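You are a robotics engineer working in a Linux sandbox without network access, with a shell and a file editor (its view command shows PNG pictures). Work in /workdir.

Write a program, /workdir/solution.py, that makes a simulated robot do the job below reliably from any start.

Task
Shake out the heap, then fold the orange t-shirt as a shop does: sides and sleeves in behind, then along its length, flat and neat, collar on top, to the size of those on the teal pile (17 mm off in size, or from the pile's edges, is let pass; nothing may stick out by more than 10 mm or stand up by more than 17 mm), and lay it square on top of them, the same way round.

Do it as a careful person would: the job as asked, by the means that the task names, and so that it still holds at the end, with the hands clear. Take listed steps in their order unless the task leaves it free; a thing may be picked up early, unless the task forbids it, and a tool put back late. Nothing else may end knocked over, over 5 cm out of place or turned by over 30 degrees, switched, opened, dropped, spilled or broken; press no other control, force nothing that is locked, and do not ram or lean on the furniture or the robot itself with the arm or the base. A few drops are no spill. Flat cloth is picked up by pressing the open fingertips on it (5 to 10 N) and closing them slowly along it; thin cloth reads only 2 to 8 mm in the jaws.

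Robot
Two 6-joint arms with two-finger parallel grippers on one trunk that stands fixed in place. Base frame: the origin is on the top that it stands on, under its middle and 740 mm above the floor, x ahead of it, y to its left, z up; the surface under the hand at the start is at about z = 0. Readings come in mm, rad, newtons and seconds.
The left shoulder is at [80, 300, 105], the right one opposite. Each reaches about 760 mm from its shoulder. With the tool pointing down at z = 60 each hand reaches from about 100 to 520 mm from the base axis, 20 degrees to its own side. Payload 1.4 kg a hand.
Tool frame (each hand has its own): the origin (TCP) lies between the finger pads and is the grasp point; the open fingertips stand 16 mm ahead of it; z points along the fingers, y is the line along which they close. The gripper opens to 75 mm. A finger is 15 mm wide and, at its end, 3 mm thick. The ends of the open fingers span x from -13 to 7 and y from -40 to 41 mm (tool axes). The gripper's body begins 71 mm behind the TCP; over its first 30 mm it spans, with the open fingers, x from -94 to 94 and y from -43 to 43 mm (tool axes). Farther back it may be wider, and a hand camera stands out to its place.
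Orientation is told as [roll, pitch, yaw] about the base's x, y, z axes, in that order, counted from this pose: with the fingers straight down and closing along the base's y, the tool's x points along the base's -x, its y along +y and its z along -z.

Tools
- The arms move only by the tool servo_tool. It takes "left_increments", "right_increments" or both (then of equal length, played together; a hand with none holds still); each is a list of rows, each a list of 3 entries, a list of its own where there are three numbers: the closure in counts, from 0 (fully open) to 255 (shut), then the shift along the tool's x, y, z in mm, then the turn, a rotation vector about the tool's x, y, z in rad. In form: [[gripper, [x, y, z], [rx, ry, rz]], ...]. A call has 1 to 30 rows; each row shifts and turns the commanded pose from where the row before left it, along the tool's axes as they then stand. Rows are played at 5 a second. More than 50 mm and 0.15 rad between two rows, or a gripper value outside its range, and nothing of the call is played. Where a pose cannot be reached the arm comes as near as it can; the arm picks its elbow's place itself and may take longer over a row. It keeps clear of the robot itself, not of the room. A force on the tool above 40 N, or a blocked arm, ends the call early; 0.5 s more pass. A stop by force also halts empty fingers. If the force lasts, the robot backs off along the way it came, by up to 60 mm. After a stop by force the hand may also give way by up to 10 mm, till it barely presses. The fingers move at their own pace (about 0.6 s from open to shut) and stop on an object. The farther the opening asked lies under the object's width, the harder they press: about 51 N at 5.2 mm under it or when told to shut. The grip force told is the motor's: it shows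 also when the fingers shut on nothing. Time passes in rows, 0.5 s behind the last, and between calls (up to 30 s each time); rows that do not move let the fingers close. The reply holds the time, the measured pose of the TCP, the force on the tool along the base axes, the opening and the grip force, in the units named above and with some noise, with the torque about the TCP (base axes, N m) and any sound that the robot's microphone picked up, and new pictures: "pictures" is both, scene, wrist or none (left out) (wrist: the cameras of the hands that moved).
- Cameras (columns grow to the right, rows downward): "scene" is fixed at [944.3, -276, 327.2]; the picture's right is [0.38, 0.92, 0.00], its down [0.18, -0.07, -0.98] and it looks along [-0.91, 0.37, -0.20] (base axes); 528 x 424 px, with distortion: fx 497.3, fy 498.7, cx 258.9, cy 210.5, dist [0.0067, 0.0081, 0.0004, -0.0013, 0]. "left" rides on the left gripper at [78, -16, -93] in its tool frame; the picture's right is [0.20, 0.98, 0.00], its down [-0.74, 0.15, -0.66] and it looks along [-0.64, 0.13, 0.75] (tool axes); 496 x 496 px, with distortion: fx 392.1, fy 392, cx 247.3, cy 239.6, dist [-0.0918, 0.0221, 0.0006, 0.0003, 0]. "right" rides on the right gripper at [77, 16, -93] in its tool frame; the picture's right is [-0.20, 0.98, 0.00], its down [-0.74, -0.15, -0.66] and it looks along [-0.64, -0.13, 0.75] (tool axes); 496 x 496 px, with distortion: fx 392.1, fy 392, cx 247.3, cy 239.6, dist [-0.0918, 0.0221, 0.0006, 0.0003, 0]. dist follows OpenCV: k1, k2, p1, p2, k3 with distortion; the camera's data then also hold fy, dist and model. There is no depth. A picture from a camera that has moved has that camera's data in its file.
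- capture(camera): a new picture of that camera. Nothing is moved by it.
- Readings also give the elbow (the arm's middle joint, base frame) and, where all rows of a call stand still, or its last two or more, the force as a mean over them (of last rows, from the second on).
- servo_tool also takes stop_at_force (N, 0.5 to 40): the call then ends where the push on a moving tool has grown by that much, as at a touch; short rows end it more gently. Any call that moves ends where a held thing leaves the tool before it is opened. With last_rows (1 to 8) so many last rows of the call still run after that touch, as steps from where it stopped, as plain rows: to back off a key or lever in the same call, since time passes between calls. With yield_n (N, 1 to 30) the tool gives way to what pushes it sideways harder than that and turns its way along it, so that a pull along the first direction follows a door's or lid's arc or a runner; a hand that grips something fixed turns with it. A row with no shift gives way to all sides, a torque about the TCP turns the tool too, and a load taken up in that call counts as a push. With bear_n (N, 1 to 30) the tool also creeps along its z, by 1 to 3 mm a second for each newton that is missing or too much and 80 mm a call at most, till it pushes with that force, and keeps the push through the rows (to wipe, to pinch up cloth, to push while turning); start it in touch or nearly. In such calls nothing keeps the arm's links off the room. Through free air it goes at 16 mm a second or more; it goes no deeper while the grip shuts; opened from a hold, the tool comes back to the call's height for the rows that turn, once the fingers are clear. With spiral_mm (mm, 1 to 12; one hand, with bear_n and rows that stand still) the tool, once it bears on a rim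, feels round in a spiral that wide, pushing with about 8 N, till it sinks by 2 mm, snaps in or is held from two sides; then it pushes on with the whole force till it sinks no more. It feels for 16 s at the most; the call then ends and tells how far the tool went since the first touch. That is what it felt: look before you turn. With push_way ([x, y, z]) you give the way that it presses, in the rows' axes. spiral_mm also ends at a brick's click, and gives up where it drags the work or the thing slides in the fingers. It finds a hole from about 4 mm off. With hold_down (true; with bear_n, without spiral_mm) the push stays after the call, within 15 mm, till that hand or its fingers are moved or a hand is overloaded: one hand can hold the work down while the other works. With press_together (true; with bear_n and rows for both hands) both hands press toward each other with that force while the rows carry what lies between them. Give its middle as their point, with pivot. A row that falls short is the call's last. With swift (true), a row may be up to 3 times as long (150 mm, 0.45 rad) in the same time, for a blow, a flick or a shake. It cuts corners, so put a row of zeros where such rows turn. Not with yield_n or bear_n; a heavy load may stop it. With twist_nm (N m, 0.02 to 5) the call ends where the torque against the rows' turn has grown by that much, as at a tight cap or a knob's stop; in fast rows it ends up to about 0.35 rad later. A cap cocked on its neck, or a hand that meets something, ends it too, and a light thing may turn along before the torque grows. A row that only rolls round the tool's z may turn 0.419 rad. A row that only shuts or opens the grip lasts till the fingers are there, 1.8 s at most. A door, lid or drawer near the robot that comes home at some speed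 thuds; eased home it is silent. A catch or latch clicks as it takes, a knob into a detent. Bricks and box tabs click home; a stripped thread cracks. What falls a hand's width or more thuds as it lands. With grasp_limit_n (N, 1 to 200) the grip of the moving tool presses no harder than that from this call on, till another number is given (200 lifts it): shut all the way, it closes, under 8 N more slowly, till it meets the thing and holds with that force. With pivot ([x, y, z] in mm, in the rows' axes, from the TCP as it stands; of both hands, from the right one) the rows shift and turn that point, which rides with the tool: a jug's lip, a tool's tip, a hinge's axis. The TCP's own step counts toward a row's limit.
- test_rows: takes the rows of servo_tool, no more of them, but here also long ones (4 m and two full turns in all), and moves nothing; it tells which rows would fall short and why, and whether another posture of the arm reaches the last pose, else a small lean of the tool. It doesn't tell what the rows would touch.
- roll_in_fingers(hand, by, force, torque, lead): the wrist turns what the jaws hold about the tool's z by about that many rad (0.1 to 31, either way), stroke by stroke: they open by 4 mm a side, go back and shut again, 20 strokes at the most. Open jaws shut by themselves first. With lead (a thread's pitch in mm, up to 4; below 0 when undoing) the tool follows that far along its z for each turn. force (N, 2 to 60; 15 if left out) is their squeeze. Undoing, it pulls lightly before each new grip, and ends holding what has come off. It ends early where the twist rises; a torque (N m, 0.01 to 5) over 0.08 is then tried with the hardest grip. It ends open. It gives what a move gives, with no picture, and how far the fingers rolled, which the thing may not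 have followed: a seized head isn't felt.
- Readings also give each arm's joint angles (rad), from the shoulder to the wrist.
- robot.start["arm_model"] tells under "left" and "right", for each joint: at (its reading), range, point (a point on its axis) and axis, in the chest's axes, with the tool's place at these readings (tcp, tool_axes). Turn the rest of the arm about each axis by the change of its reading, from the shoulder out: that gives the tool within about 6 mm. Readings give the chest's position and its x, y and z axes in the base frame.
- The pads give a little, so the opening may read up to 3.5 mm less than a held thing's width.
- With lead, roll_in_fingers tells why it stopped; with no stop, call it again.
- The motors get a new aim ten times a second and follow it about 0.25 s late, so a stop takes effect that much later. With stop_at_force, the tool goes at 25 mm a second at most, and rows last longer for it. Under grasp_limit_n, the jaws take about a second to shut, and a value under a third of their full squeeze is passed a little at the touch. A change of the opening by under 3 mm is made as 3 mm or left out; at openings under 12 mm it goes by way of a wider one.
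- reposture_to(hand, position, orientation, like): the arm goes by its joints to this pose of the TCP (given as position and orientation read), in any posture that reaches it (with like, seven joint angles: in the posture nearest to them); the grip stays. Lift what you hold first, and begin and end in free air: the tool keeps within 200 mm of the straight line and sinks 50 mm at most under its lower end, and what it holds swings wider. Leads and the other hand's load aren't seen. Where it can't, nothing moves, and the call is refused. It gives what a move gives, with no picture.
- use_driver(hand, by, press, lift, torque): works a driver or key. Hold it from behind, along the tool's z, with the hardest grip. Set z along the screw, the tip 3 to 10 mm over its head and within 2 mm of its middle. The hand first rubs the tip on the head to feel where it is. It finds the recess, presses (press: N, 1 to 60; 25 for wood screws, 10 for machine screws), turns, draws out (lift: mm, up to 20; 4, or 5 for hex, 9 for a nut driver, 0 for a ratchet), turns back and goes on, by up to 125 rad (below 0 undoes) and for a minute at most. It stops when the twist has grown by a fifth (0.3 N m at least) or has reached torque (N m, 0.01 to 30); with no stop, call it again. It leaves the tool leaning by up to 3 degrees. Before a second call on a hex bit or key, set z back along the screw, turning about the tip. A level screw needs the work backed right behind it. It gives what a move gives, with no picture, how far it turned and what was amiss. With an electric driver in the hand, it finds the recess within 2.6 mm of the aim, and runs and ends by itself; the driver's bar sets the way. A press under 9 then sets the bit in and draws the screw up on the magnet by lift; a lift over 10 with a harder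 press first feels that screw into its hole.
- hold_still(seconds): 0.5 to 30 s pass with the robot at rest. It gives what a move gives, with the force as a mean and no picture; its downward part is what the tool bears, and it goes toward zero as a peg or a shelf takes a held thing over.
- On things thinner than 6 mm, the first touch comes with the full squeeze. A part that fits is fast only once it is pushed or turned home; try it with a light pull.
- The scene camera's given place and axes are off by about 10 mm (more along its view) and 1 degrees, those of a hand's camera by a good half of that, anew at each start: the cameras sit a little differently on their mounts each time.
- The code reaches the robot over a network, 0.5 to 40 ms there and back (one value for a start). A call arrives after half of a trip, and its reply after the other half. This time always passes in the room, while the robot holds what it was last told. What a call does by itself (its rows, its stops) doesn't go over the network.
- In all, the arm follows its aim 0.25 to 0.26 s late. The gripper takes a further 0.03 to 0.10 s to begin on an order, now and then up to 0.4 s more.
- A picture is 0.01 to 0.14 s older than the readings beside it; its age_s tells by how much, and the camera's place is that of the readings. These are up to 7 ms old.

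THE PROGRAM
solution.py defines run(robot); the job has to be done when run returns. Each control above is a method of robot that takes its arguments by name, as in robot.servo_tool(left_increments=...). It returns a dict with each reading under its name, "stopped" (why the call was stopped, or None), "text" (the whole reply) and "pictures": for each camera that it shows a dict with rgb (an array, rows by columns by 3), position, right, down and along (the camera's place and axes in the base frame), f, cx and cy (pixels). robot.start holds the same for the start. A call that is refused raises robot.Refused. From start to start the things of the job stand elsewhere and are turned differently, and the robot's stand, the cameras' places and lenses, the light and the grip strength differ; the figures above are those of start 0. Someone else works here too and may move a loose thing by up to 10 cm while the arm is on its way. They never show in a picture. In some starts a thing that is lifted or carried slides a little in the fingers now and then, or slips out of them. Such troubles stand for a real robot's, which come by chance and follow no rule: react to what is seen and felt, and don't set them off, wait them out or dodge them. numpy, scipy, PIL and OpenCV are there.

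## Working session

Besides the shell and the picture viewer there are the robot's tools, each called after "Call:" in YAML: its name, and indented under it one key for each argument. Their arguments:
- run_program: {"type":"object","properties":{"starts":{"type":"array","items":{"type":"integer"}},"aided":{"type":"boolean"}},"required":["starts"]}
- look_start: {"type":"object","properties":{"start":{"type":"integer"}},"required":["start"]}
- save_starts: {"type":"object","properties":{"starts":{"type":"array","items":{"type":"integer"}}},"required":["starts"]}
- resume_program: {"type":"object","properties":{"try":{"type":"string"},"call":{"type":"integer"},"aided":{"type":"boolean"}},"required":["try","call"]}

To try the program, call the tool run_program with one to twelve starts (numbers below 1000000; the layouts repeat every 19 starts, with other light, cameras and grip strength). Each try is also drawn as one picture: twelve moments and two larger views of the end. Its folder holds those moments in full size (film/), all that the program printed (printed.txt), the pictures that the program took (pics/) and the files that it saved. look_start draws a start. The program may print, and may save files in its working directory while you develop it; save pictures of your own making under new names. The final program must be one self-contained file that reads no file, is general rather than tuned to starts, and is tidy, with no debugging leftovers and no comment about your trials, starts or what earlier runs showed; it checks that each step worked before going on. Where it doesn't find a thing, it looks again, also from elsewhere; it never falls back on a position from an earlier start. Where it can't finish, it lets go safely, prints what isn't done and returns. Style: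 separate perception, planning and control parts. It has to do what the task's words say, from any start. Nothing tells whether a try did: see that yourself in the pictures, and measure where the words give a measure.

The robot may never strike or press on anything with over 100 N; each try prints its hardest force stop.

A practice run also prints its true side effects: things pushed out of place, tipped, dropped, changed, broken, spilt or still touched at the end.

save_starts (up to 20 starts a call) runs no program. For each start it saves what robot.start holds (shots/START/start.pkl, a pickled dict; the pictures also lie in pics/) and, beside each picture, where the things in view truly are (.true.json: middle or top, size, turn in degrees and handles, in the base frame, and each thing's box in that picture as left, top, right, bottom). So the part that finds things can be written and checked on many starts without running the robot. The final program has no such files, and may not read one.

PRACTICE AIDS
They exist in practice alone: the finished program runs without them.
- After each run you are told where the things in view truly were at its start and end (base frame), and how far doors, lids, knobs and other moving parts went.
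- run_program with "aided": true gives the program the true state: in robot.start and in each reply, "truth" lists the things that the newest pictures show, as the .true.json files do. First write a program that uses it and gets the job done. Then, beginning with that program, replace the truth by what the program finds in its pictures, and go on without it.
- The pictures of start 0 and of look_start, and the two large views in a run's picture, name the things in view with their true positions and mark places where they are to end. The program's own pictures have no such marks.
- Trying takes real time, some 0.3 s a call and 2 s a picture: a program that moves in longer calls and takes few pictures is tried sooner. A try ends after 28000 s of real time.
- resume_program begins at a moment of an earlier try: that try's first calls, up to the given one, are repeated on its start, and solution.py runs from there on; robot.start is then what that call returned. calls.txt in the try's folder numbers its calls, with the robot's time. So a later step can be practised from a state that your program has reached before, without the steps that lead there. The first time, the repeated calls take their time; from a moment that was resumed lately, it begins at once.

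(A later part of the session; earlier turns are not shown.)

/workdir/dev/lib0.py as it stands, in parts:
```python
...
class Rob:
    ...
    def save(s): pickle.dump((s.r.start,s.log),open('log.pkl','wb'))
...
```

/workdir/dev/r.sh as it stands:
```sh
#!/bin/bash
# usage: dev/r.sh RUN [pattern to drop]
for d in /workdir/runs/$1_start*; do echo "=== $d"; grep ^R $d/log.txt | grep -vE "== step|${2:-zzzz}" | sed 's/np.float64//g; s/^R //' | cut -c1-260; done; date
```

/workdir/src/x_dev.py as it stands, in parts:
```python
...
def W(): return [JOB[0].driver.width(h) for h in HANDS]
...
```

Call:
run_program:
  starts: [49,56,37,22,35,23,48,31,43,7,8,1]
  aided: true

```text
start 49: the program ran to its end; ended at 436 s after 189 calls; force stops 0; side effects: none; picture: runs/049_start49/film.png
truly, at the start (base frame, mm): orange t-shirt middle [301.0, -87.0, 2.0], its own corners (two of the hem, then the upper outer ends) [[534.0, 78.0, 2.0], [531.0, -255.0, 2.0], [185.0, -338.0, 3.0], [188.0, 166.0, 3.0]], the middle of its top edge [98.0, -86.0, 2.0], 100% lying open; folded teal t-shirt middle [375.0, 354.0, 31.0], turned 110.0 degrees; folded teal t-shirt middle [367.0, 345.0, 10.0], turned 107.0 degrees
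truly, at the end (base frame, mm): orange t-shirt middle [386.0, 357.0, 54.0], its own corners (two of the hem, then the upper outer ends) [[338.0, 271.0, 47.0], [295.0, 395.0, 47.0], [364.0, 303.0, 64.0], [363.0, 373.0, 46.0]], the middle of its top edge [281.0, 319.0, 43.0], 27% lying open; folded teal t-shirt middle [375.0, 354.0, 31.0], turned 110.0 degrees; folded teal t-shirt middle [367.0, 345.0, 10.0], turned 107.0 degrees
The shirt lies on the pile, 224 by 192 mm; its edges are at most 7 mm off the pile's.

start 56: the program ran to its end; ended at 1108 s after 349 calls; force stops 0; side effects: none; picture: runs/049_start56/film.png
truly, at the start (base frame, mm): orange t-shirt middle [458.0, -324.0, 2.0], its own corners (two of the hem, then the upper outer ends) [[452.0, -39.0, 2.0], [727.0, -227.0, 2.0], [601.0, -562.0, 3.0], [185.0, -276.0, 3.0]], the middle of its top edge [343.0, -491.0, 2.0], 100% lying open; folded teal t-shirt middle [215.0, 96.0, 31.0], turned 131.0 degrees; folded teal t-shirt middle [208.0, 89.0, 10.0], turned 128.0 degrees
truly, at the end (base frame, mm): orange t-shirt middle [230.0, 101.0, 55.0], its own corners (two of the hem, then the upper outer ends) [[236.0, 13.0, 48.0], [152.0, 81.0, 47.0], [235.0, 28.0, 63.0], [174.0, 55.0, 48.0]], the middle of its top edge [152.0, 22.0, 43.0], 26% lying open; folded teal t-shirt middle [216.0, 104.0, 31.0], turned 132.0 degrees; folded teal t-shirt middle [209.0, 96.0, 10.0], turned 130.0 degrees
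The shirt lies on the pile, 231 by 190 mm; its edges are at most 19 mm off the pile's.
TROUBLE Trouble('the shirt does not lie square')

start 37: the program ran to its end; ended at 604 s after 206 calls; force stops 0; side effects: none; picture: runs/049_start37/film.png
truly, at the start (base frame, mm): orange t-shirt middle [458.0, -324.0, 2.0], its own corners (two of the hem, then the upper outer ends) [[452.0, -39.0, 2.0], [727.0, -227.0, 2.0], [601.0, -562.0, 3.0], [185.0, -276.0, 3.0]], the middle of its top edge [343.0, -491.0, 2.0], 100% lying open; folded teal t-shirt middle [215.0, 96.0, 31.0], turned 131.0 degrees; folded teal t-shirt middle [208.0, 89.0, 10.0], turned 128.0 degrees
truly, at the end (base frame, mm): orange t-shirt middle [225.0, 96.0, 55.0], its own corners (two of the hem, then the upper outer ends) [[223.0, -2.0, 45.0], [123.0, 76.0, 48.0], [197.0, 43.0, 54.0], [246.0, 115.0, 47.0]], the middle of its top edge [151.0, 13.0, 43.0], 26% lying open; folded teal t-shirt middle [215.0, 96.0, 31.0], turned 131.0 degrees; folded teal t-shirt middle [208.0, 89.0, 10.0], turned 128.0 degrees
The shirt lies on the pile, 226 by 195 mm; its edges are at most 18 mm off the pile's.
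TROUBLE Trouble('the shirt does not lie square')

start 22: the program ran to its end; ended at 635 s after 237 calls; force stops 0; side effects: none; picture: runs/049_start22/film.png
truly, at the start (base frame, mm): orange t-shirt middle [399.0, -358.0, 2.0], its own corners (two of the hem, then the upper outer ends) [[443.0, -76.0, 2.0], [680.0, -310.0, 2.0], [498.0, -617.0, 3.0], [138.0, -262.0, 3.0]], the middle of its top edge [256.0, -502.0, 2.0], 100% lying open; folded teal t-shirt middle [250.0, 57.0, 31.0], turned 132.0 degrees; folded teal t-shirt middle [243.0, 50.0, 10.0], turned 130.0 degrees
truly, at the end (base frame, mm): orange t-shirt middle [264.0, 55.0, 55.0], its own corners (two of the hem, then the upper outer ends) [[253.0, -36.0, 47.0], [173.0, 61.0, 47.0], [262.0, -13.0, 63.0], [263.0, 83.0, 47.0]], the middle of its top edge [179.0, -21.0, 43.0], 27% lying open; folded teal t-shirt middle [250.0, 57.0, 31.0], turned 132.0 degrees; folded teal t-shirt middle [243.0, 50.0, 10.0], turned 130.0 degrees
The shirt lies on the pile, 225 by 188 mm; its edges are at most 14 mm off the pile's.

start 35: the program ran to its end; ended at 631 s after 226 calls; force stops 0; side effects: none; picture: runs/049_start35/film.png
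truly, at the start (base frame, mm): orange t-shirt middle [463.0, -340.0, 2.0], its own corners (two of the hem, then the upper outer ends) [[446.0, -55.0, 2.0], [727.0, -233.0, 2.0], [614.0, -572.0, 3.0], [188.0, -301.0, 3.0]], the middle of its top edge [354.0, -511.0, 2.0], 100% lying open; folded teal t-shirt middle [219.0, 76.0, 31.0], turned 150.0 degrees; folded teal t-shirt middle [221.0, 60.0, 10.0], turned 147.0 degrees
truly, at the end (base frame, mm): orange t-shirt middle [228.0, 82.0, 53.0], its own corners (two of the hem, then the upper outer ends) [[223.0, -8.0, 47.0], [127.0, 62.0, 47.0], [249.0, 32.0, 59.0], [226.0, 108.0, 46.0]], the middle of its top edge [177.0, -23.0, 43.0], 27% lying open; folded teal t-shirt middle [219.0, 76.0, 31.0], turned 150.0 degrees; folded teal t-shirt middle [221.0, 60.0, 10.0], turned 147.0 degrees
The shirt lies on the pile, 228 by 192 mm; its edges are at most 12 mm off the pile's.

start 23: the program ran to its end; ended at 445 s after 178 calls; force stops 0; side effects: none; picture: runs/049_start23/film.png
truly, at the start (base frame, mm): orange t-shirt middle [291.0, -32.0, 2.0], its own corners (two of the hem, then the upper outer ends) [[520.0, 138.0, 2.0], [525.0, -195.0, 2.0], [180.0, -286.0, 3.0], [172.0, 218.0, 3.0]], the middle of its top edge [88.0, -35.0, 2.0], 100% lying open; folded teal t-shirt middle [257.0, 483.0, 31.0], turned 71.0 degrees; folded teal t-shirt middle [248.0, 481.0, 10.0], turned 69.0 degrees
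truly, at the end (base frame, mm): orange t-shirt middle [265.0, 480.0, 54.0], its own corners (two of the hem, then the upper outer ends) [[173.0, 451.0, 47.0], [217.0, 575.0, 47.0], [210.0, 446.0, 59.0], [276.0, 495.0, 46.0]], the middle of its top edge [159.0, 518.0, 43.0], 27% lying open; folded teal t-shirt middle [257.0, 484.0, 31.0], turned 71.0 degrees; folded teal t-shirt middle [248.0, 481.0, 10.0], turned 69.0 degrees
The shirt lies on the pile, 228 by 196 mm; its edges are at most 13 mm off the pile's.

start 48: the program ran to its end; ended at 537 s after 225 calls; force stops 0; side effects: none; picture: runs/049_start48/film.png
truly, at the start (base frame, mm): orange t-shirt middle [295.0, -71.0, 2.0], its own corners (two of the hem, then the upper outer ends) [[497.0, 131.0, 2.0], [550.0, -198.0, 2.0], [222.0, -339.0, 3.0], [141.0, 159.0, 3.0]], the middle of its top edge [95.0, -104.0, 2.0], 100% lying open; folded teal t-shirt middle [302.0, 387.0, 31.0], turned 63.0 degrees; folded teal t-shirt middle [293.0, 383.0, 10.0], turned 61.0 degrees
truly, at the end (base frame, mm): orange t-shirt middle [298.0, 381.0, 54.0], its own corners (two of the hem, then the upper outer ends) [[195.0, 376.0, 48.0], [261.0, 481.0, 47.0], [234.0, 346.0, 58.0], [323.0, 393.0, 46.0]], the middle of its top edge [198.0, 429.0, 43.0], 26% lying open; folded teal t-shirt middle [302.0, 387.0, 31.0], turned 63.0 degrees; folded teal t-shirt middle [293.0, 383.0, 10.0], turned 61.0 degrees
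The shirt lies on the pile, 218 by 184 mm; its edges are at most 12 mm off the pile's.

start 31: the program ran to its end; ended at 431 s after 173 calls; force stops 0; side effects: none; picture: runs/049_start31/film.png
truly, at the start (base frame, mm): orange t-shirt middle [294.0, -8.0, 2.0], its own corners (two of the hem, then the upper outer ends) [[543.0, 131.0, 2.0], [505.0, -200.0, 2.0], [152.0, -246.0, 3.0], [208.0, 255.0, 3.0]], the middle of its top edge [92.0, 14.0, 2.0], 100% lying open; folded teal t-shirt middle [400.0, 511.0, 31.0], turned 73.0 degrees; folded teal t-shirt middle [390.0, 510.0, 10.0], turned 71.0 degrees
truly, at the end (base frame, mm): orange t-shirt middle [416.0, 509.0, 54.0], its own corners (two of the hem, then the upper outer ends) [[331.0, 472.0, 47.0], [363.0, 588.0, 48.0], [355.0, 507.0, 52.0], [421.0, 535.0, 51.0]], the middle of its top edge [312.0, 562.0, 43.0], 27% lying open; folded teal t-shirt middle [400.0, 511.0, 31.0], turned 73.0 degrees; folded teal t-shirt middle [390.0, 510.0, 10.0], turned 71.0 degrees
The shirt lies on the pile, 238 by 195 mm; its edges are at most 16 mm off the pile's.

start 43: the program ran to its end; ended at 438 s after 185 calls; force stops 0; side effects: none; picture: runs/049_start43/film.png
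truly, at the start (base frame, mm): orange t-shirt middle [277.0, 8.0, 2.0], its own corners (two of the hem, then the upper outer ends) [[502.0, 183.0, 2.0], [514.0, -150.0, 2.0], [171.0, -249.0, 3.0], [153.0, 256.0, 3.0]], the middle of its top edge [74.0, 0.0, 2.0], 100% lying open; folded teal t-shirt middle [352.0, 366.0, 31.0], turned 92.0 degrees; folded teal t-shirt middle [342.0, 361.0, 10.0], turned 90.0 degrees
truly, at the end (base frame, mm): orange t-shirt middle [360.0, 365.0, 56.0], its own corners (two of the hem, then the upper outer ends) [[298.0, 296.0, 47.0], [311.0, 421.0, 47.0], [317.0, 312.0, 65.0], [369.0, 375.0, 46.0]], the middle of its top edge [246.0, 375.0, 43.0], 27% lying open; folded teal t-shirt middle [352.0, 366.0, 31.0], turned 92.0 degrees; folded teal t-shirt middle [342.0, 361.0, 10.0], turned 90.0 degrees
The shirt lies on the pile, 230 by 194 mm; its edges are at most 14 mm off the pile's.

start 7: the program ran to its end; ended at 435 s after 181 calls; force stops 0; side effects: none; picture: runs/049_start7/film.png
truly, at the start (base frame, mm): orange t-shirt middle [275.0, 18.0, 2.0], its own corners (two of the hem, then the upper outer ends) [[521.0, 161.0, 2.0], [489.0, -170.0, 2.0], [136.0, -223.0, 3.0], [185.0, 280.0, 3.0]], the middle of its top edge [73.0, 37.0, 2.0], 100% lying open; folded teal t-shirt middle [357.0, 452.0, 31.0], turned 79.0 degrees; folded teal t-shirt middle [347.0, 454.0, 10.0], turned 76.0 degrees
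truly, at the end (base frame, mm): orange t-shirt middle [362.0, 442.0, 56.0], its own corners (two of the hem, then the upper outer ends) [[283.0, 404.0, 44.0], [329.0, 522.0, 48.0], [311.0, 399.0, 66.0], [355.0, 477.0, 60.0]], the middle of its top edge [256.0, 461.0, 43.0], 25% lying open; folded teal t-shirt middle [357.0, 452.0, 31.0], turned 79.0 degrees; folded teal t-shirt middle [347.0, 454.0, 10.0], turned 76.0 degrees
The shirt lies on the pile, 214 by 192 mm; its edges are at most 13 mm off the pile's.

start 8: the program ran to its end; ended at 443 s after 179 calls; force stops 0; side effects: none; picture: runs/049_start8/film.png
truly, at the start (base frame, mm): orange t-shirt middle [298.0, -3.0, 2.0], its own corners (two of the hem, then the upper outer ends) [[553.0, 124.0, 2.0], [500.0, -204.0, 2.0], [144.0, -234.0, 3.0], [225.0, 264.0, 3.0]], the middle of its top edge [98.0, 29.0, 2.0], 100% lying open; folded teal t-shirt middle [388.0, 449.0, 31.0], turned 66.0 degrees; folded teal t-shirt middle [379.0, 444.0, 10.0], turned 64.0 degrees
truly, at the end (base frame, mm): orange t-shirt middle [395.0, 447.0, 54.0], its own corners (two of the hem, then the upper outer ends) [[306.0, 414.0, 46.0], [363.0, 539.0, 47.0], [339.0, 410.0, 61.0], [398.0, 471.0, 46.0]], the middle of its top edge [288.0, 481.0, 44.0], 27% lying open; folded teal t-shirt middle [388.0, 449.0, 31.0], turned 66.0 degrees; folded teal t-shirt middle [379.0, 444.0, 10.0], turned 64.0 degrees
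The shirt lies on the pile, 230 by 189 mm; its edges are at most 15 mm off the pile's.

start 1: the program ran to its end; ended at 436 s after 191 calls; force stops 0; side effects: none; picture: runs/049_start1/film.png
truly, at the start (base frame, mm): orange t-shirt middle [302.0, -85.0, 2.0], its own corners (two of the hem, then the upper outer ends) [[525.0, 92.0, 2.0], [541.0, -241.0, 2.0], [199.0, -343.0, 3.0], [175.0, 161.0, 3.0]], the middle of its top edge [99.0, -95.0, 2.0], 100% lying open; folded teal t-shirt middle [360.0, 358.0, 31.0], turned 72.0 degrees; folded teal t-shirt middle [350.0, 356.0, 10.0], turned 69.0 degrees
truly, at the end (base frame, mm): orange t-shirt middle [370.0, 353.0, 54.0], its own corners (two of the hem, then the upper outer ends) [[285.0, 303.0, 48.0], [323.0, 427.0, 43.0], [322.0, 317.0, 63.0], [382.0, 340.0, 52.0]], the middle of its top edge [261.0, 392.0, 43.0], 27% lying open; folded teal t-shirt middle [360.0, 358.0, 31.0], turned 72.0 degrees; folded teal t-shirt middle [350.0, 356.0, 10.0], turned 69.0 degrees
The shirt lies on the pile, 230 by 192 mm; its edges are at most 8 mm off the pile's.
```

```bash
cd /workdir; cat > dev/fin.py <<'E'
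import sys,glob,re,numpy as np
# edges relative to the true top box (229 x 189): + = beyond the pile's edge
for d in [d for a in sys.argv[1:] for d in sorted(glob.glob(f'/workdir/runs/{a}*'))]:
    L=open(d+'/log.txt').read().replace('np.float64','')
    pl=re.findall(r'R pile \d+ \S+ \S+ \[\(\[(\S+), (\S+)\], (\S+)\)',L); pc=[float(x) for x in pl[-1]] if pl else [0,0,0]
    sc=re.findall(r'R   scoop \d+ \w+ (\[.*?\]) (.*)',L); toes=[round(float(x),1) for x in re.findall(r'\((\S+?)\)',sc[-1][1])] if sc else None
    pk=re.findall(r'R packet \d+ \S+ (\S+)',L)
    out=[]
    for tag in('LAID','FINAL'):
        for m in re.findall(r'R '+tag+r' box u (\S+) (\S+) v (\S+) (\S+) rect \[.*?\] \[.*?\] (\S+) ',L):
            u0,u1,v0,v1,a=map(float,m); e=np.array([-(u0-pc[0])-114.5,u1-pc[0]-114.5,-(v0-pc[1])-94.5,v1-pc[1]-94.5])
            out.append('%s [%3.0f %3.0f %3.0f %3.0f] c(%3.0f %3.0f) a%4.1f'%(tag[0],*e,(e[1]-e[0])/2,(e[3]-e[2])/2,-a))
    tops=re.findall(r'(?:laid|final) own .* top (\S+)',L); h=re.findall(r'R   height \d+ \d+ \[.*?(\S+)\s*\]',L)
    print(d.split('/')[-1][4:].replace('start',''),pk[-1:] ,toes,' '.join(s[0] for s in sc),'|',' | '.join(out),'top',tops,h, re.findall('TROUBLE (.*)',L))
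E
python3 dev/fin.py 049 046 | tr -d "'"; dev/r.sh 049 'sleeve|pinch|height|own|anchor' | awk '/start(56|37)/{p=1;print;next} /^===/{p=0} p' | cut -c1-200
```

```text
1 [225x184] [0.8, 0.0] [7.8, 7.1] | L [  2 -10  -1   6] c( -6   3) a-0.0 | F [  8  -8   0   2] c( -8   1) a 1.1 top [84.0, 72.0] [75., 75., 75.] []
22 [222x184] [0.4, 0.2] [5.7, 8.4] | L [ -4  -6  10 -14] c( -1 -12) a 0.9 | F [  0  -4  10 -11] c( -2 -10) a 2.4 top [84.0, 75.0] [94.5, 94.5, 97.5] []
23 [225x185] [0.8, -0.4] [8.1, 6.8] | L [ -1  -3  -1   2] c( -1   2) a 0.8 | F [  0  -2  -1   8] c( -1   5) a 5.2 top [89.0, 74.0] [78., 75., 75.] []
31 [226x183] [0.8, 0.0] [7.6, 7.6] | L [ -0   4  -2  12] c(  2   7) a 6.4 | F [  2   7  -6  12] c(  2  10) a 7.1 top [91.0, 72.0] [75., 72.] []
35 [230x184] [0.0, 0.2] [8.2, 7.2] | L [  3  -7   5  -8] c( -5  -6) a-1.9 | F [  4  -6   6  -4] c( -5  -5) a-0.0 top [86.0, 73.0] [76.5, 76.5, 97.5] []
37 [218x176] [0.4, 0.0] [8.6, 7.6] | L [  1 -11  13  -6] c( -6  -9) a-0.0 | F [  6  -8  13  -7] c( -7 -10) a-0.0 top [84.0, 76.0] [91.5, 75., 93.] ["Trouble(the shirt does not lie square) "]
43 [224x184] [0.4, 0.0] [6.3, 7.7] | L [ -0 -10  -6   9] c( -4   8) a 7.3 | F [  8  -8  -6  10] c( -8   8) a 5.4 top [89.0, 75.0] [78., 76.5, 75.] []
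48 [214x178] [0.8, -0.4] [8.0, 4.2] [8.4, 8.0] | L [ -0 -20   4 -10] c(-10  -7) a-3.0 | F [  7 -18   6 -10] c(-13  -8) a-0.0 top [86.0, 73.0] [76.5, 75., 73.5] []
49 [224x184] [0.2, 0.6] [6.5, 7.0] | L [ -9  -7  -4  11] c(  1   7) a-0.0 | F [ -2  -4  -2   5] c( -1   4) a-0.0 top [86.0, 73.0] [73.5, 72.] []
56 [225x180] [0.4, 0.0] [4.7, 8.6] [7.5, 9.4] | L [ -2  -6  14 -20] c( -2 -16) a-6.4 | F [  4  -2  14 -12] c( -3 -13) a-4.0 top [86.0, 73.0] [87., 73.5, 73.5] ["Trouble(the shirt does not lie square) "]
7 [220x186] [0.8, 0.0] [7.8, 7.8] | L [ -4 -20   2  -4] c( -8  -3) a 2.2 | F [  3 -18   6  -4] c(-10  -5) a 1.6 top [88.0, 78.0] [78., 78., 78.] []
8 [232x182] [0.8, 0.0] [7.8, 8.3] | L [  3 -10  -1   1] c( -6   1) a-3.3 | F [  8  -7  -2   2] c( -7   2) a-2.8 top [85.0, 74.0] [97.5, 97.5, 97.5] []
22 [218x183] [0.4, 0.2] [4.6, 7.0] [7.0, 8.1] | F [  2  -4   6 -11] c( -3  -9) a 1.6 top [77.0] [97.5, 97.5, 97.5] []
23 [224x188] [0.8, -0.4] [5.8, 7.7] | F [  2  -2  -1  10] c( -2   6) a 4.4 top [74.0] [78., 75., 75.] []
31 [220x187] [0.8, 0.0] [8.0, 8.0] | F [  1   2  -0  12] c(  1   6) a 4.4 top [72.0] [72.] []
35 [226x182] [0.0, 0.2] [5.0, 7.4] [8.0, 8.6] | F [  6  -5  14 -16] c( -5 -15) a-1.1 top [76.0] [96., 96., 94.5] []
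37 [] None  |  top [] [] ["Trouble(the shirt does not lie as it should) "]
43 [224x186] [0.4, 0.0] [5.2, 7.0] [7.3, 8.4] | F [  4  -8  -4   3] c( -6   4) a-0.0 top [72.0] [72.] []
48 [218x188] [0.8, -0.4] [8.0, 4.9] [7.2, 8.0] | F [ 10 -17  12  -1] c(-14  -6) a-2.4 top [74.0] [78., 76.5, 73.5] ["Trouble(the shirt does not lie square) "]
49 [] None  |  top [] [] ["Trouble(the shoulders could not be taken) "]
52 [222x176] [0.2, 0.0] [7.1, 7.8] | F [ -2  -6   1  -7] c( -2  -4) a-0.0 top [71.0] [75., 73.5, 72.] []
54 [223x180] [0.0, 0.2] [7.5, 6.3] | F [  2  -6   2   6] c( -4   2) a-0.0 top [74.0] [91.5, 76.5, 76.5] []
55 [222x184] [0.8, 0.0] [7.0, 7.8] | F [  2  -3   2   4] c( -2   0) a 0.8 top [73.0] [79.5, 75., 75.] []
56 [] None  |  top [] [] ["Trouble(the shoulders could not be taken) "]
=== /workdir/runs/049_start37
pile 9 (216,95,0.72) 213x177 [([0.0, 2.0], -0.2), ([-9.0, 1.0], -3.2)]
shirt 20 (345,-491,0.97) [] 
  plan ['fold_side', 'run'] 18 ['right']
  plan ['fold_side', 'run'] 10 []
shirt 61 (333,-476,0.92) [-1, 1] [(-80, 84), (-88, 84), (-80, 82), (-82, 82), (-84, 82), (-84, 84), (-84, 84)]
strip (459,-313,0.93) 434x174
slide 61 (459,-313,0.93) -> (359,-213,0.48) {'right': ([-44.0, 47.0], 0.0)}
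  plan ['slide', 'slide_to'] 1 []
shirt 73 (186,-316,0.48) [-1, 1] [(-80, 84), (-86, 86), (-78, 84), (-80, 86), (-82, 84), (-86, 80), (-87, 78)]
strip (369,-223,0.48) 431x176
  plan ['fold_in_half', 'run'] 73 ['right']
  nip 78 True [2.7, 0.0]
shirt 87 (186,-315,0.48) [-1, 1] [(-77, 78), (-85, 84), (-75, 84), (-77, 86), (-83, 84), (-85, 80), (-89, 78)]
strip (368,-222,0.47) 431x166
  plan ['fold_in_half', 'run'] 72 ['right']
  nip 92 True [1.9, 1.9]
packet 103 (488,-161,3.60) 221x172
packet 112 (487,-162,3.59) 221x174
slide 112 (487,-162,3.59) -> (427,-222,6.13) {'right': ([0.0, 0.0], (1.1))}
  plan ['slide', 'slide_to'] 18 ['right']
packet 126 (442,-212,5.97) 218x176
pile 135 (215,94,0.73) 214x177 [([1.0, 1.0], -0.6), ([-9.0, 1.0], -3.6)]
packet 142 (441,-211,5.97) 218x176
  plan ['lay_on_pile', 'run'] 35 ['left']
  scoop 147 True [8.6, 7.6] {'left': (0.4), 'right': (1.1102230246251565e-16)}
LAID box u -114.5 104.5 v -106.5 90.0 rect [-5. -8.] [196. 219.] 0.0 sides [(-100, 67), (-103, 90), (-106, 79), (-99, 79), (-91, 85), (-87, 81)] ends [(-95, 103), (-101, 104), (-84, 100)]
FINAL box u -119.0 107.5 v -106.5 88.5 rect [-6. -9.] [195. 226.] 0.0 sides [(-102, 69), (-105, 88), (-106, 81), (-99, 81), (-91, 84), (-84, 81)] ends [(-110, 107), (-105, 107), (-92, 101)]
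TROUBLE Trouble('the shirt does not lie square') 
=== /workdir/runs/049_start56
pile 9 (215,94,0.72) 216x177 [([1.0, 2.0], -0.2), ([-9.0, 1.0], -3.2)]
shirt 22 (345,-492,0.97) [] 
  plan ['fold_side', 'run'] 18 ['right']
  plan ['fold_side', 'run'] 10 []
shirt 63 (327,-484,0.92) [-1, 1] [(-80, 84), (-82, 86), (-84, 80), (-80, 74), (-80, 76), (-78, 75), (-78, 75)]
strip (458,-313,0.91) 434x168
slide 63 (458,-313,0.91) -> (358,-238,0.46) {'right': ([-88.0, 44.0], 0.0)}
  plan ['slide', 'slide_to'] 1 []
shirt 75 (183,-336,0.44) [-1, 1] [(-82, 82), (-82, 84), (-82, 80), (-80, 78), (-80, 74), (-80, 73), (-82, 70)]
strip (370,-250,0.43) 435x166
slide 75 (370,-250,0.43) -> (445,-150,-0.32) {'right': ([-89.0, 43.0], 0.0)}
  plan ['slide', 'slide_to'] 2 ['right']
shirt 88 (240,-103,-0.30) [-1, 1] [(-84, 84), (-86, 86), (-86, 78), (-81, 76), (-75, 80), (-67, 90), (-57, 28)]
strip (435,-159,-0.27) 429x173
  plan ['fold_in_half', 'run'] 40 []
  nip 93 True [0.0, 3.4]
  TEAL MOVED 94 move<slip_out<fold_in_half [1. 3.]
shirt 105 (235,-110,-0.27) [-1, 1] [(-82, 84), (-84, 86), (-84, 80), (-81, 76), (-77, 78), (-71, 84), (-65, 76)]
strip (433,-162,-0.26) 431x170
slide 105 (433,-162,-0.26) -> (383,-212,-0.41) {'left': ([-141.0, 0.0], 0.0), 'right': ([176.0, 0.0], 0.0)}
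  plan ['slide', 'slide_to'] 11 []
shirt 119 (194,-120,-0.37) [-1, 1] [(-82, 82), (-84, 86), (-84, 82), (-78, 78), (-78, 76), (-78, 78), (-76, 74)]
strip (395,-199,-0.37) 432x168
slide 119 (395,-199,-0.37) -> (395,-199,-0.37) {'left': ([-141.0, 0.0], 0.0), 'right': ([176.0, 0.0], 0.0)}
  plan ['slide', 'slide_to'] 12 []
shirt 133 (195,-121,-0.37) [-1, 1] [(-82, 84), (-83, 86), (-83, 84), (-77, 78), (-77, 76), (-79, 76), (-77, 74)]
strip (396,-199,-0.38) 432x170
slide 133 (396,-199,-0.38) -> (396,-199,-0.38) {'left': ([-141.0, 0.0], 0.0), 'right': ([176.0, 0.0], 0.0)}
  plan ['slide', 'slide_to'] 11 []
shirt 147 (197,-120,-0.37) [-1, 1] [(-82, 84), (-82, 86), (-81, 84), (-77, 78), (-79, 76), (-77, 76), (-75, 74)]
strip (397,-198,-0.38) 434x168
  plan ['fold_in_half', 'run'] 83 ['right']
  nip 152 True [0.0, 3.6]
  TEAL MOVED 153 move<slip_out<fold_in_half [0. 5.]
shirt 161 (195,-123,-0.36) [-1, 1] [(-84, 84), (-84, 86), (-82, 84), (-78, 80), (-78, 78), (-76, 77), (-74, 76)]
strip (396,-198,-0.36) 435x172
slide 161 (396,-198,-0.36) -> (421,-173,-0.36) {'left': ([-142.0, 0.0], 0.0), 'right': ([178.0, 0.0], 0.0)}
  plan ['slide', 'slide_to'] 10 []
shirt 174 (220,-116,-0.36) [-1, 1] [(-84, 84), (-84, 88), (-82, 82), (-76, 80), (-72, 80), (-69, 84), (-64, 86)]
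strip (414,-186,-0.35) 436x170
slide 174 (414,-186,-0.35) -> (439,-161,-0.35) {'left': ([-142.0, 0.0], 0.0), 'right': ([178.0, 0.0], 0.0)}
  plan ['slide', 'slide_to'] 9 []
shirt 190 (237,-102,-0.33) [-1, 1] [(-84, 84), (-84, 88), (-82, 82), (-78, 80), (-75, 78), (-72, 80), (-70, 80)]
strip (435,-169,-0.33) 437x170
  plan ['fold_in_half', 'run'] 51 []
  nip 196 True [1.8, 3.9]
packet 209 (575,-215,2.83) 223x176
packet 221 (573,-217,2.81) 219x175
slide 221 (573,-217,2.81) -> (513,-217,-0.33) None
slide 221 (573,-217,2.81) -> (543,-217,1.24) {'right': ([0.0, 0.0], (1.8))}
  plan ['slide', 'slide_to'] 6 ['right']
packet 234 (555,-218,1.31) 223x179
slide 234 (555,-218,1.31) -> (465,-158,-0.08) {'right': ([0.0, 0.0], (1.8))}
  plan ['slide', 'slide_to'] 5 []
packet 247 (488,-168,-0.03) 226x176
pile 256 (215,103,0.74) 216x179 [([1.0, 0.0], -0.6), ([-10.0, -1.0], -2.6)]
packet 263 (487,-167,-0.04) 226x178
  plan ['lay_on_pile', 'run'] 36 ['left']
  scoop 268 True [4.7, 8.6] {'left': (0.4), 'right': (1.1102230246251565e-16)}
pile 278 (215,103,0.75) 216x179 [([1.0, 0.0], -0.7), ([-9.0, -1.0], -2.7)]
packet 285 (486,-175,-0.01) 225x180
  plan ['lay_on_pile', 'run'] 35 ['left']
  scoop 290 True [7.5, 9.4] {'left': (0.4), 'right': (1.1102230246251565e-16)}
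LAID box u -111.5 109.0 v -108.0 75.0 rect [  0. -13.] [182. 212.] 6.4 sides [(-105, 69), (-108, 63), (-108, 72), (-103, 73), (-96, 75), (-94, 75)] ends [(-93, 109), (-99, 104), (-86, 95)]
FINAL box u -117.5 113.5 v -108.0 82.5 rect [ -1. -10.] [189. 225.] 4.0 sides [(-106, 75), (-108, 79), (-106, 81), (-100, 81), (-91, 81), (-82, 79)] ends [(-110, 113), (-102, 110), (-99, 100)]
TROUBLE Trouble('the shirt does not lie square') 
```

```bash
cd /workdir; cat > dev/w.py <<'E'
import sys,glob
from PIL import Image,ImageDraw
# per run: last packet, laid, final
runs=[d for a in sys.argv[1:] for d in sorted(glob.glob(f'/workdir/runs/{a}*'))]
w,h=210,232; n=3; W=Image.new('RGB',(n*(3*w+10),h*((len(runs)+n-1)//n)))
for r,d in enumerate(runs):
    for k,p in enumerate(('packet','laid','final')):
        f=sorted(glob.glob(d+f'/v*_{p}.png'))[-1:]
        if f:
            im=Image.open(f[0]).convert('RGB').crop((45,40,295,320)).resize((w,h),Image.LANCZOS)
            ImageDraw.Draw(im).text((3,3),d.split('start')[-1]+' '+p,fill=(255,255,0)); W.paste(im,((r%n)*(3*w+10)+k*w,r//n*h))
W.save('/workdir/tmp.png')
E
python3 dev/w.py 049
```

```text
(no output)
```

View /workdir/tmp.png

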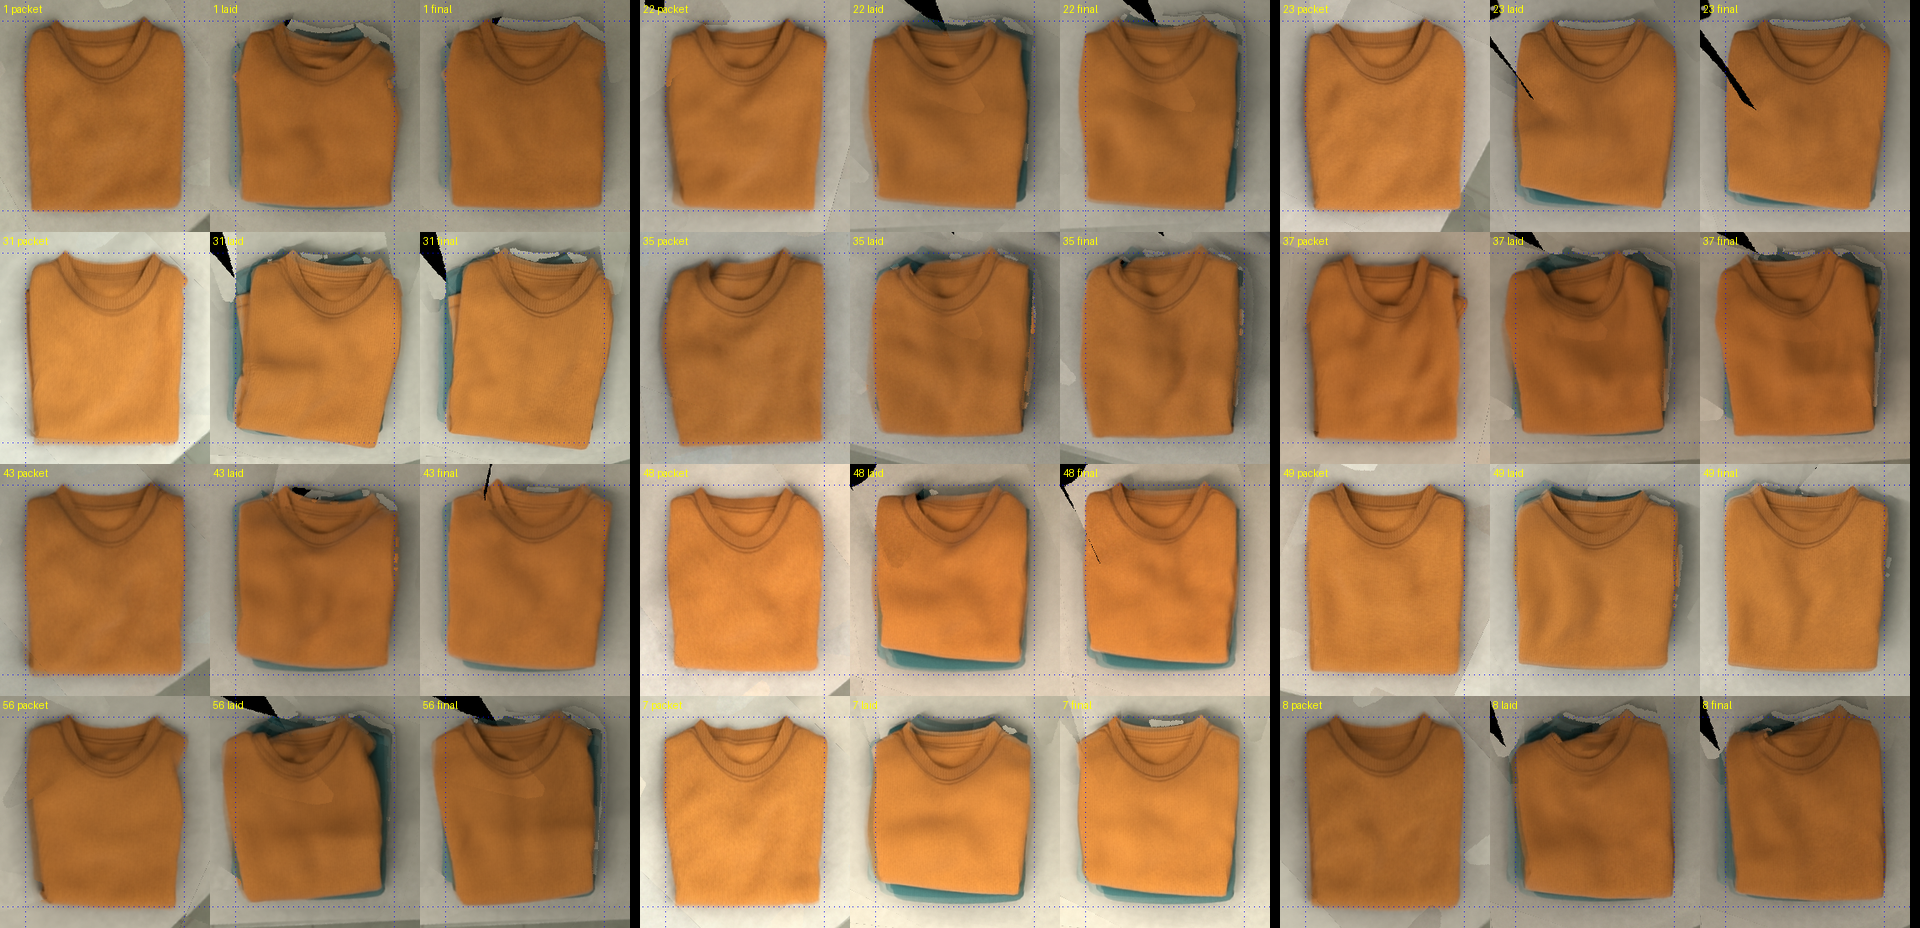

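```bash
cd /workdir; cat dev/sheet.py; grep -E "lay_on_pile" runs/049_start7/log.txt | cut -c1-190 | tail -32; ls runs/049_start7/pics | grep scene.png | tr '\n' ' '
```

```text
import sys,glob,os
from PIL import Image,ImageDraw
def sheet(files,out='/workdir/tmp.png',cols=4,w=400):
    ims=[Image.open(f).convert('RGB') for f in files]
    ims=[i.resize((w,int(i.height*w/i.width)),Image.LANCZOS) for i in ims]
    h=max(i.height for i in ims);rows=(len(ims)+cols-1)//cols
    W=Image.new('RGB',(w*min(cols,len(ims)),h*rows))
    for k,(i,f) in enumerate(zip(ims,files)):
        ImageDraw.Draw(i).text((3,3),os.path.basename(f)[:-4],fill=(255,255,0))
        W.paste(i,((k%cols)*w,(k//cols)*h))
    W.save(out)
if __name__=='__main__':
    sheet(sys.argv[3:],cols=int(sys.argv[1]),w=int(sys.argv[2]))
R   plan ['lay_on_pile', 'run'] 31 ['right']
  [124] travel<begin<lay_on_pile     t=296.4 real=834 l aim[427.6 149.7  96.6] off[0.9 2.7 1.9] z[ 10 -94 -32] F[-0.8 -0.1  0.4] e=1.71 w=53.8 
  [124] travel<begin<lay_on_pile     t=296.4 real=834 r aim[330.5 -24.4  96.6] off[ 0.3  0.3 -2.5] z[ 61  72 -33] F[ 0.7  0.5 -0.8] e=2.77 w=53.8 
  [126] move<scoop<lay_on_pile       t=301.4 real=858 l aim[432.   87.4  19.8] off[ 1.8 -6.4  7.7] z[ 10 -94 -32] F[ 1.8 -2.4  1.5] e=1.96 w=53.8 
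  [126] move<scoop<lay_on_pile       t=301.4 real=858 r aim[354.8   2.8  13.2] off[ 5.   8.4 16.3] z[ 60  73 -32] F[2.  2.3 0.6] e=2.67 w=53.4 
  [127] move<scoop<lay_on_pile       t=303.6 real=875 l aim[429.1  97.4  -7.9] off[ 2.5 -6.  16.3] z[ 20 -87 -45] F[ 0.8 -1.   2.9] e=2.07 w=8.2 
  [127] move<scoop<lay_on_pile       t=303.6 real=875 r aim[346.   -6.8 -15.6] off[10.8 13.2 27.8] z[ 47  77 -43] F[0.  0.2 2.3] e=2.64 w=7.8 
  [129] move<glide<lay_on_pile       t=307.1 real=907 l aim[419.9  80.7  65. ] off[-0.1  0.5 -2.4] z[ 22 -84 -49] F[ 0.7  0.5 -0.8] e=2.05 w=7.8 
  [129] move<glide<lay_on_pile       t=307.1 real=907 r aim[366.1  17.5  65. ] off[-2.4 -0.2 -6. ] z[ 46  55 -70] F[-1.2 -1.  -1.3] e=2.23 w=7.4 
  [130] move<glide<lay_on_pile       t=309.1 real=931 l aim[419.9  80.7 140. ] off[-1.7  0.4 -8.9] z[ 21 -84 -49] F[ 0.1 -0.3 -0.9] e=1.88 w=7.8 
  [130] move<glide<lay_on_pile       t=309.1 real=931 r aim[366.1  17.5 140. ] off[-2.   0.6 -8.6] z[ 46  55 -70] F[-0.4  1.1 -0.4] e=2.03 w=7.4 
  [131] move<glide<lay_on_pile       t=314.0 real=987 l aim[360.8 491.9 140. ] off[-0.1 -1.4  2.5] z[ 63 -56 -54] F[-0.1 -2.4  0.2] e=1.40 w=7.4 
  [131] move<glide<lay_on_pile       t=314.0 real=987 r aim[345.9 410.1 140. ] off[ 1.  -2.3 -3.7] z[ 18  94 -28] F[ 0.8 -0.4  0.2] e=0.53 w=7.4 
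  [132] move<glide<lay_on_pile       t=315.9 real=1008 l aim[360.8 491.9 102. ] off[-0.8  0.8  1.7] z[ 61 -62 -50] F[-0.1 -0.7 -0.3] e=1.42 w=7.4 
  [132] move<glide<lay_on_pile       t=315.9 real=1008 r aim[345.9 410.1 102. ] off[-0.5 -2.1  2.3] z[ 17  93 -31] F[-1.1 -2.4 -0.7] e=0.57 w=7.4 
  [133] move<glide<lay_on_pile       t=317.9 real=1033 l aim[364.9 511.   58.9] off[-0.6 -6.4  5.1] z[ 61 -65 -45] F[ 0.2 -3.5  0.3] e=1.36 w=7.8 
  [133] move<glide<lay_on_pile       t=317.9 real=1033 r aim[342.7 392.   58.4] off[-1.   4.2  1.3] z[ 16  92 -36] F[2.6 6.4 0.4] e=0.78 w=7.4 
  [134] move<slip_out<lay_on_pile    t=320.7 real=1056 l aim[339.  547.6 146.6] off[ 0.3  2.8 -2.1] z[ 72 -45 -53] F[0.9 2.3 0.3] e=1.30 w=25.7 
  [134] move<slip_out<lay_on_pile    t=320.7 real=1056 r aim[334.7 347.5 146.5] off[ -2.4   1.9 -16.7] z[ 16  91 -38] F[-0.2 -1.1 -1.9] e=1.12 w=25.7 
000_scene.png 159_scene.png 160_scene.png 161_scene.png 162_scene.png 163_scene.png 164_scene.png 165_scene.png 166_scene.png 167_scene.png 168_scene.png 
```

```bash
cd /workdir; ls runs/049_start7/pics | grep png | tail -50 | tr '\n' ' '; tail -62 runs/049_start7/calls.txt | head -20 | cut -c1-150; P=runs/049_start7/pics; python3 dev/sheet.py 5 380 $P/16{2,4,5,6,7}_scene.png $P/16{2,4,5,6,7}_left.png $P/16{2,4,5,6,7}_right.png
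```

```text
148_left.png 151_left.png 154_right.png 156_right.png 159_left.png 159_right.png 159_scene.png 160_left.png 160_right.png 160_scene.png 161_left.png 161_right.png 161_scene.png 162_left.png 162_right.png 162_scene.png 163_left.png 163_right.png 163_scene.png 164_left.png 164_right.png 164_scene.png 165_left.png 165_right.png 165_scene.png 166_left.png 166_right.png 166_scene.png 167_left.png 167_right.png 167_scene.png 168_left.png 168_right.png 168_scene.png 171_left.png 173_left.png 175_left.png 177_left.png 186_left.png 188_left.png 190_left.png 192_left.png 199_left.png 201_left.png 203_left.png 205_left.png 213_left.png 215_left.png 217_left.png 219_left.png 120 285.6 s servo_tool
121 286.3 s servo_tool
122 290.5 s servo_tool
123 291.2 s servo_tool
124 296.4 s servo_tool
125 297.7 s servo_tool
126 301.4 s servo_tool
127 303.6 s servo_tool
128 305.1 s servo_tool
129 307.1 s servo_tool
130 309.1 s servo_tool
131 314.0 s servo_tool
132 315.9 s servo_tool
133 317.9 s servo_tool
134 320.7 s servo_tool
135 324.3 s servo_tool
136 327.6 s servo_tool
137 328.4 s servo_tool
138 329.8 s servo_tool
139 330.5 s servo_tool
```

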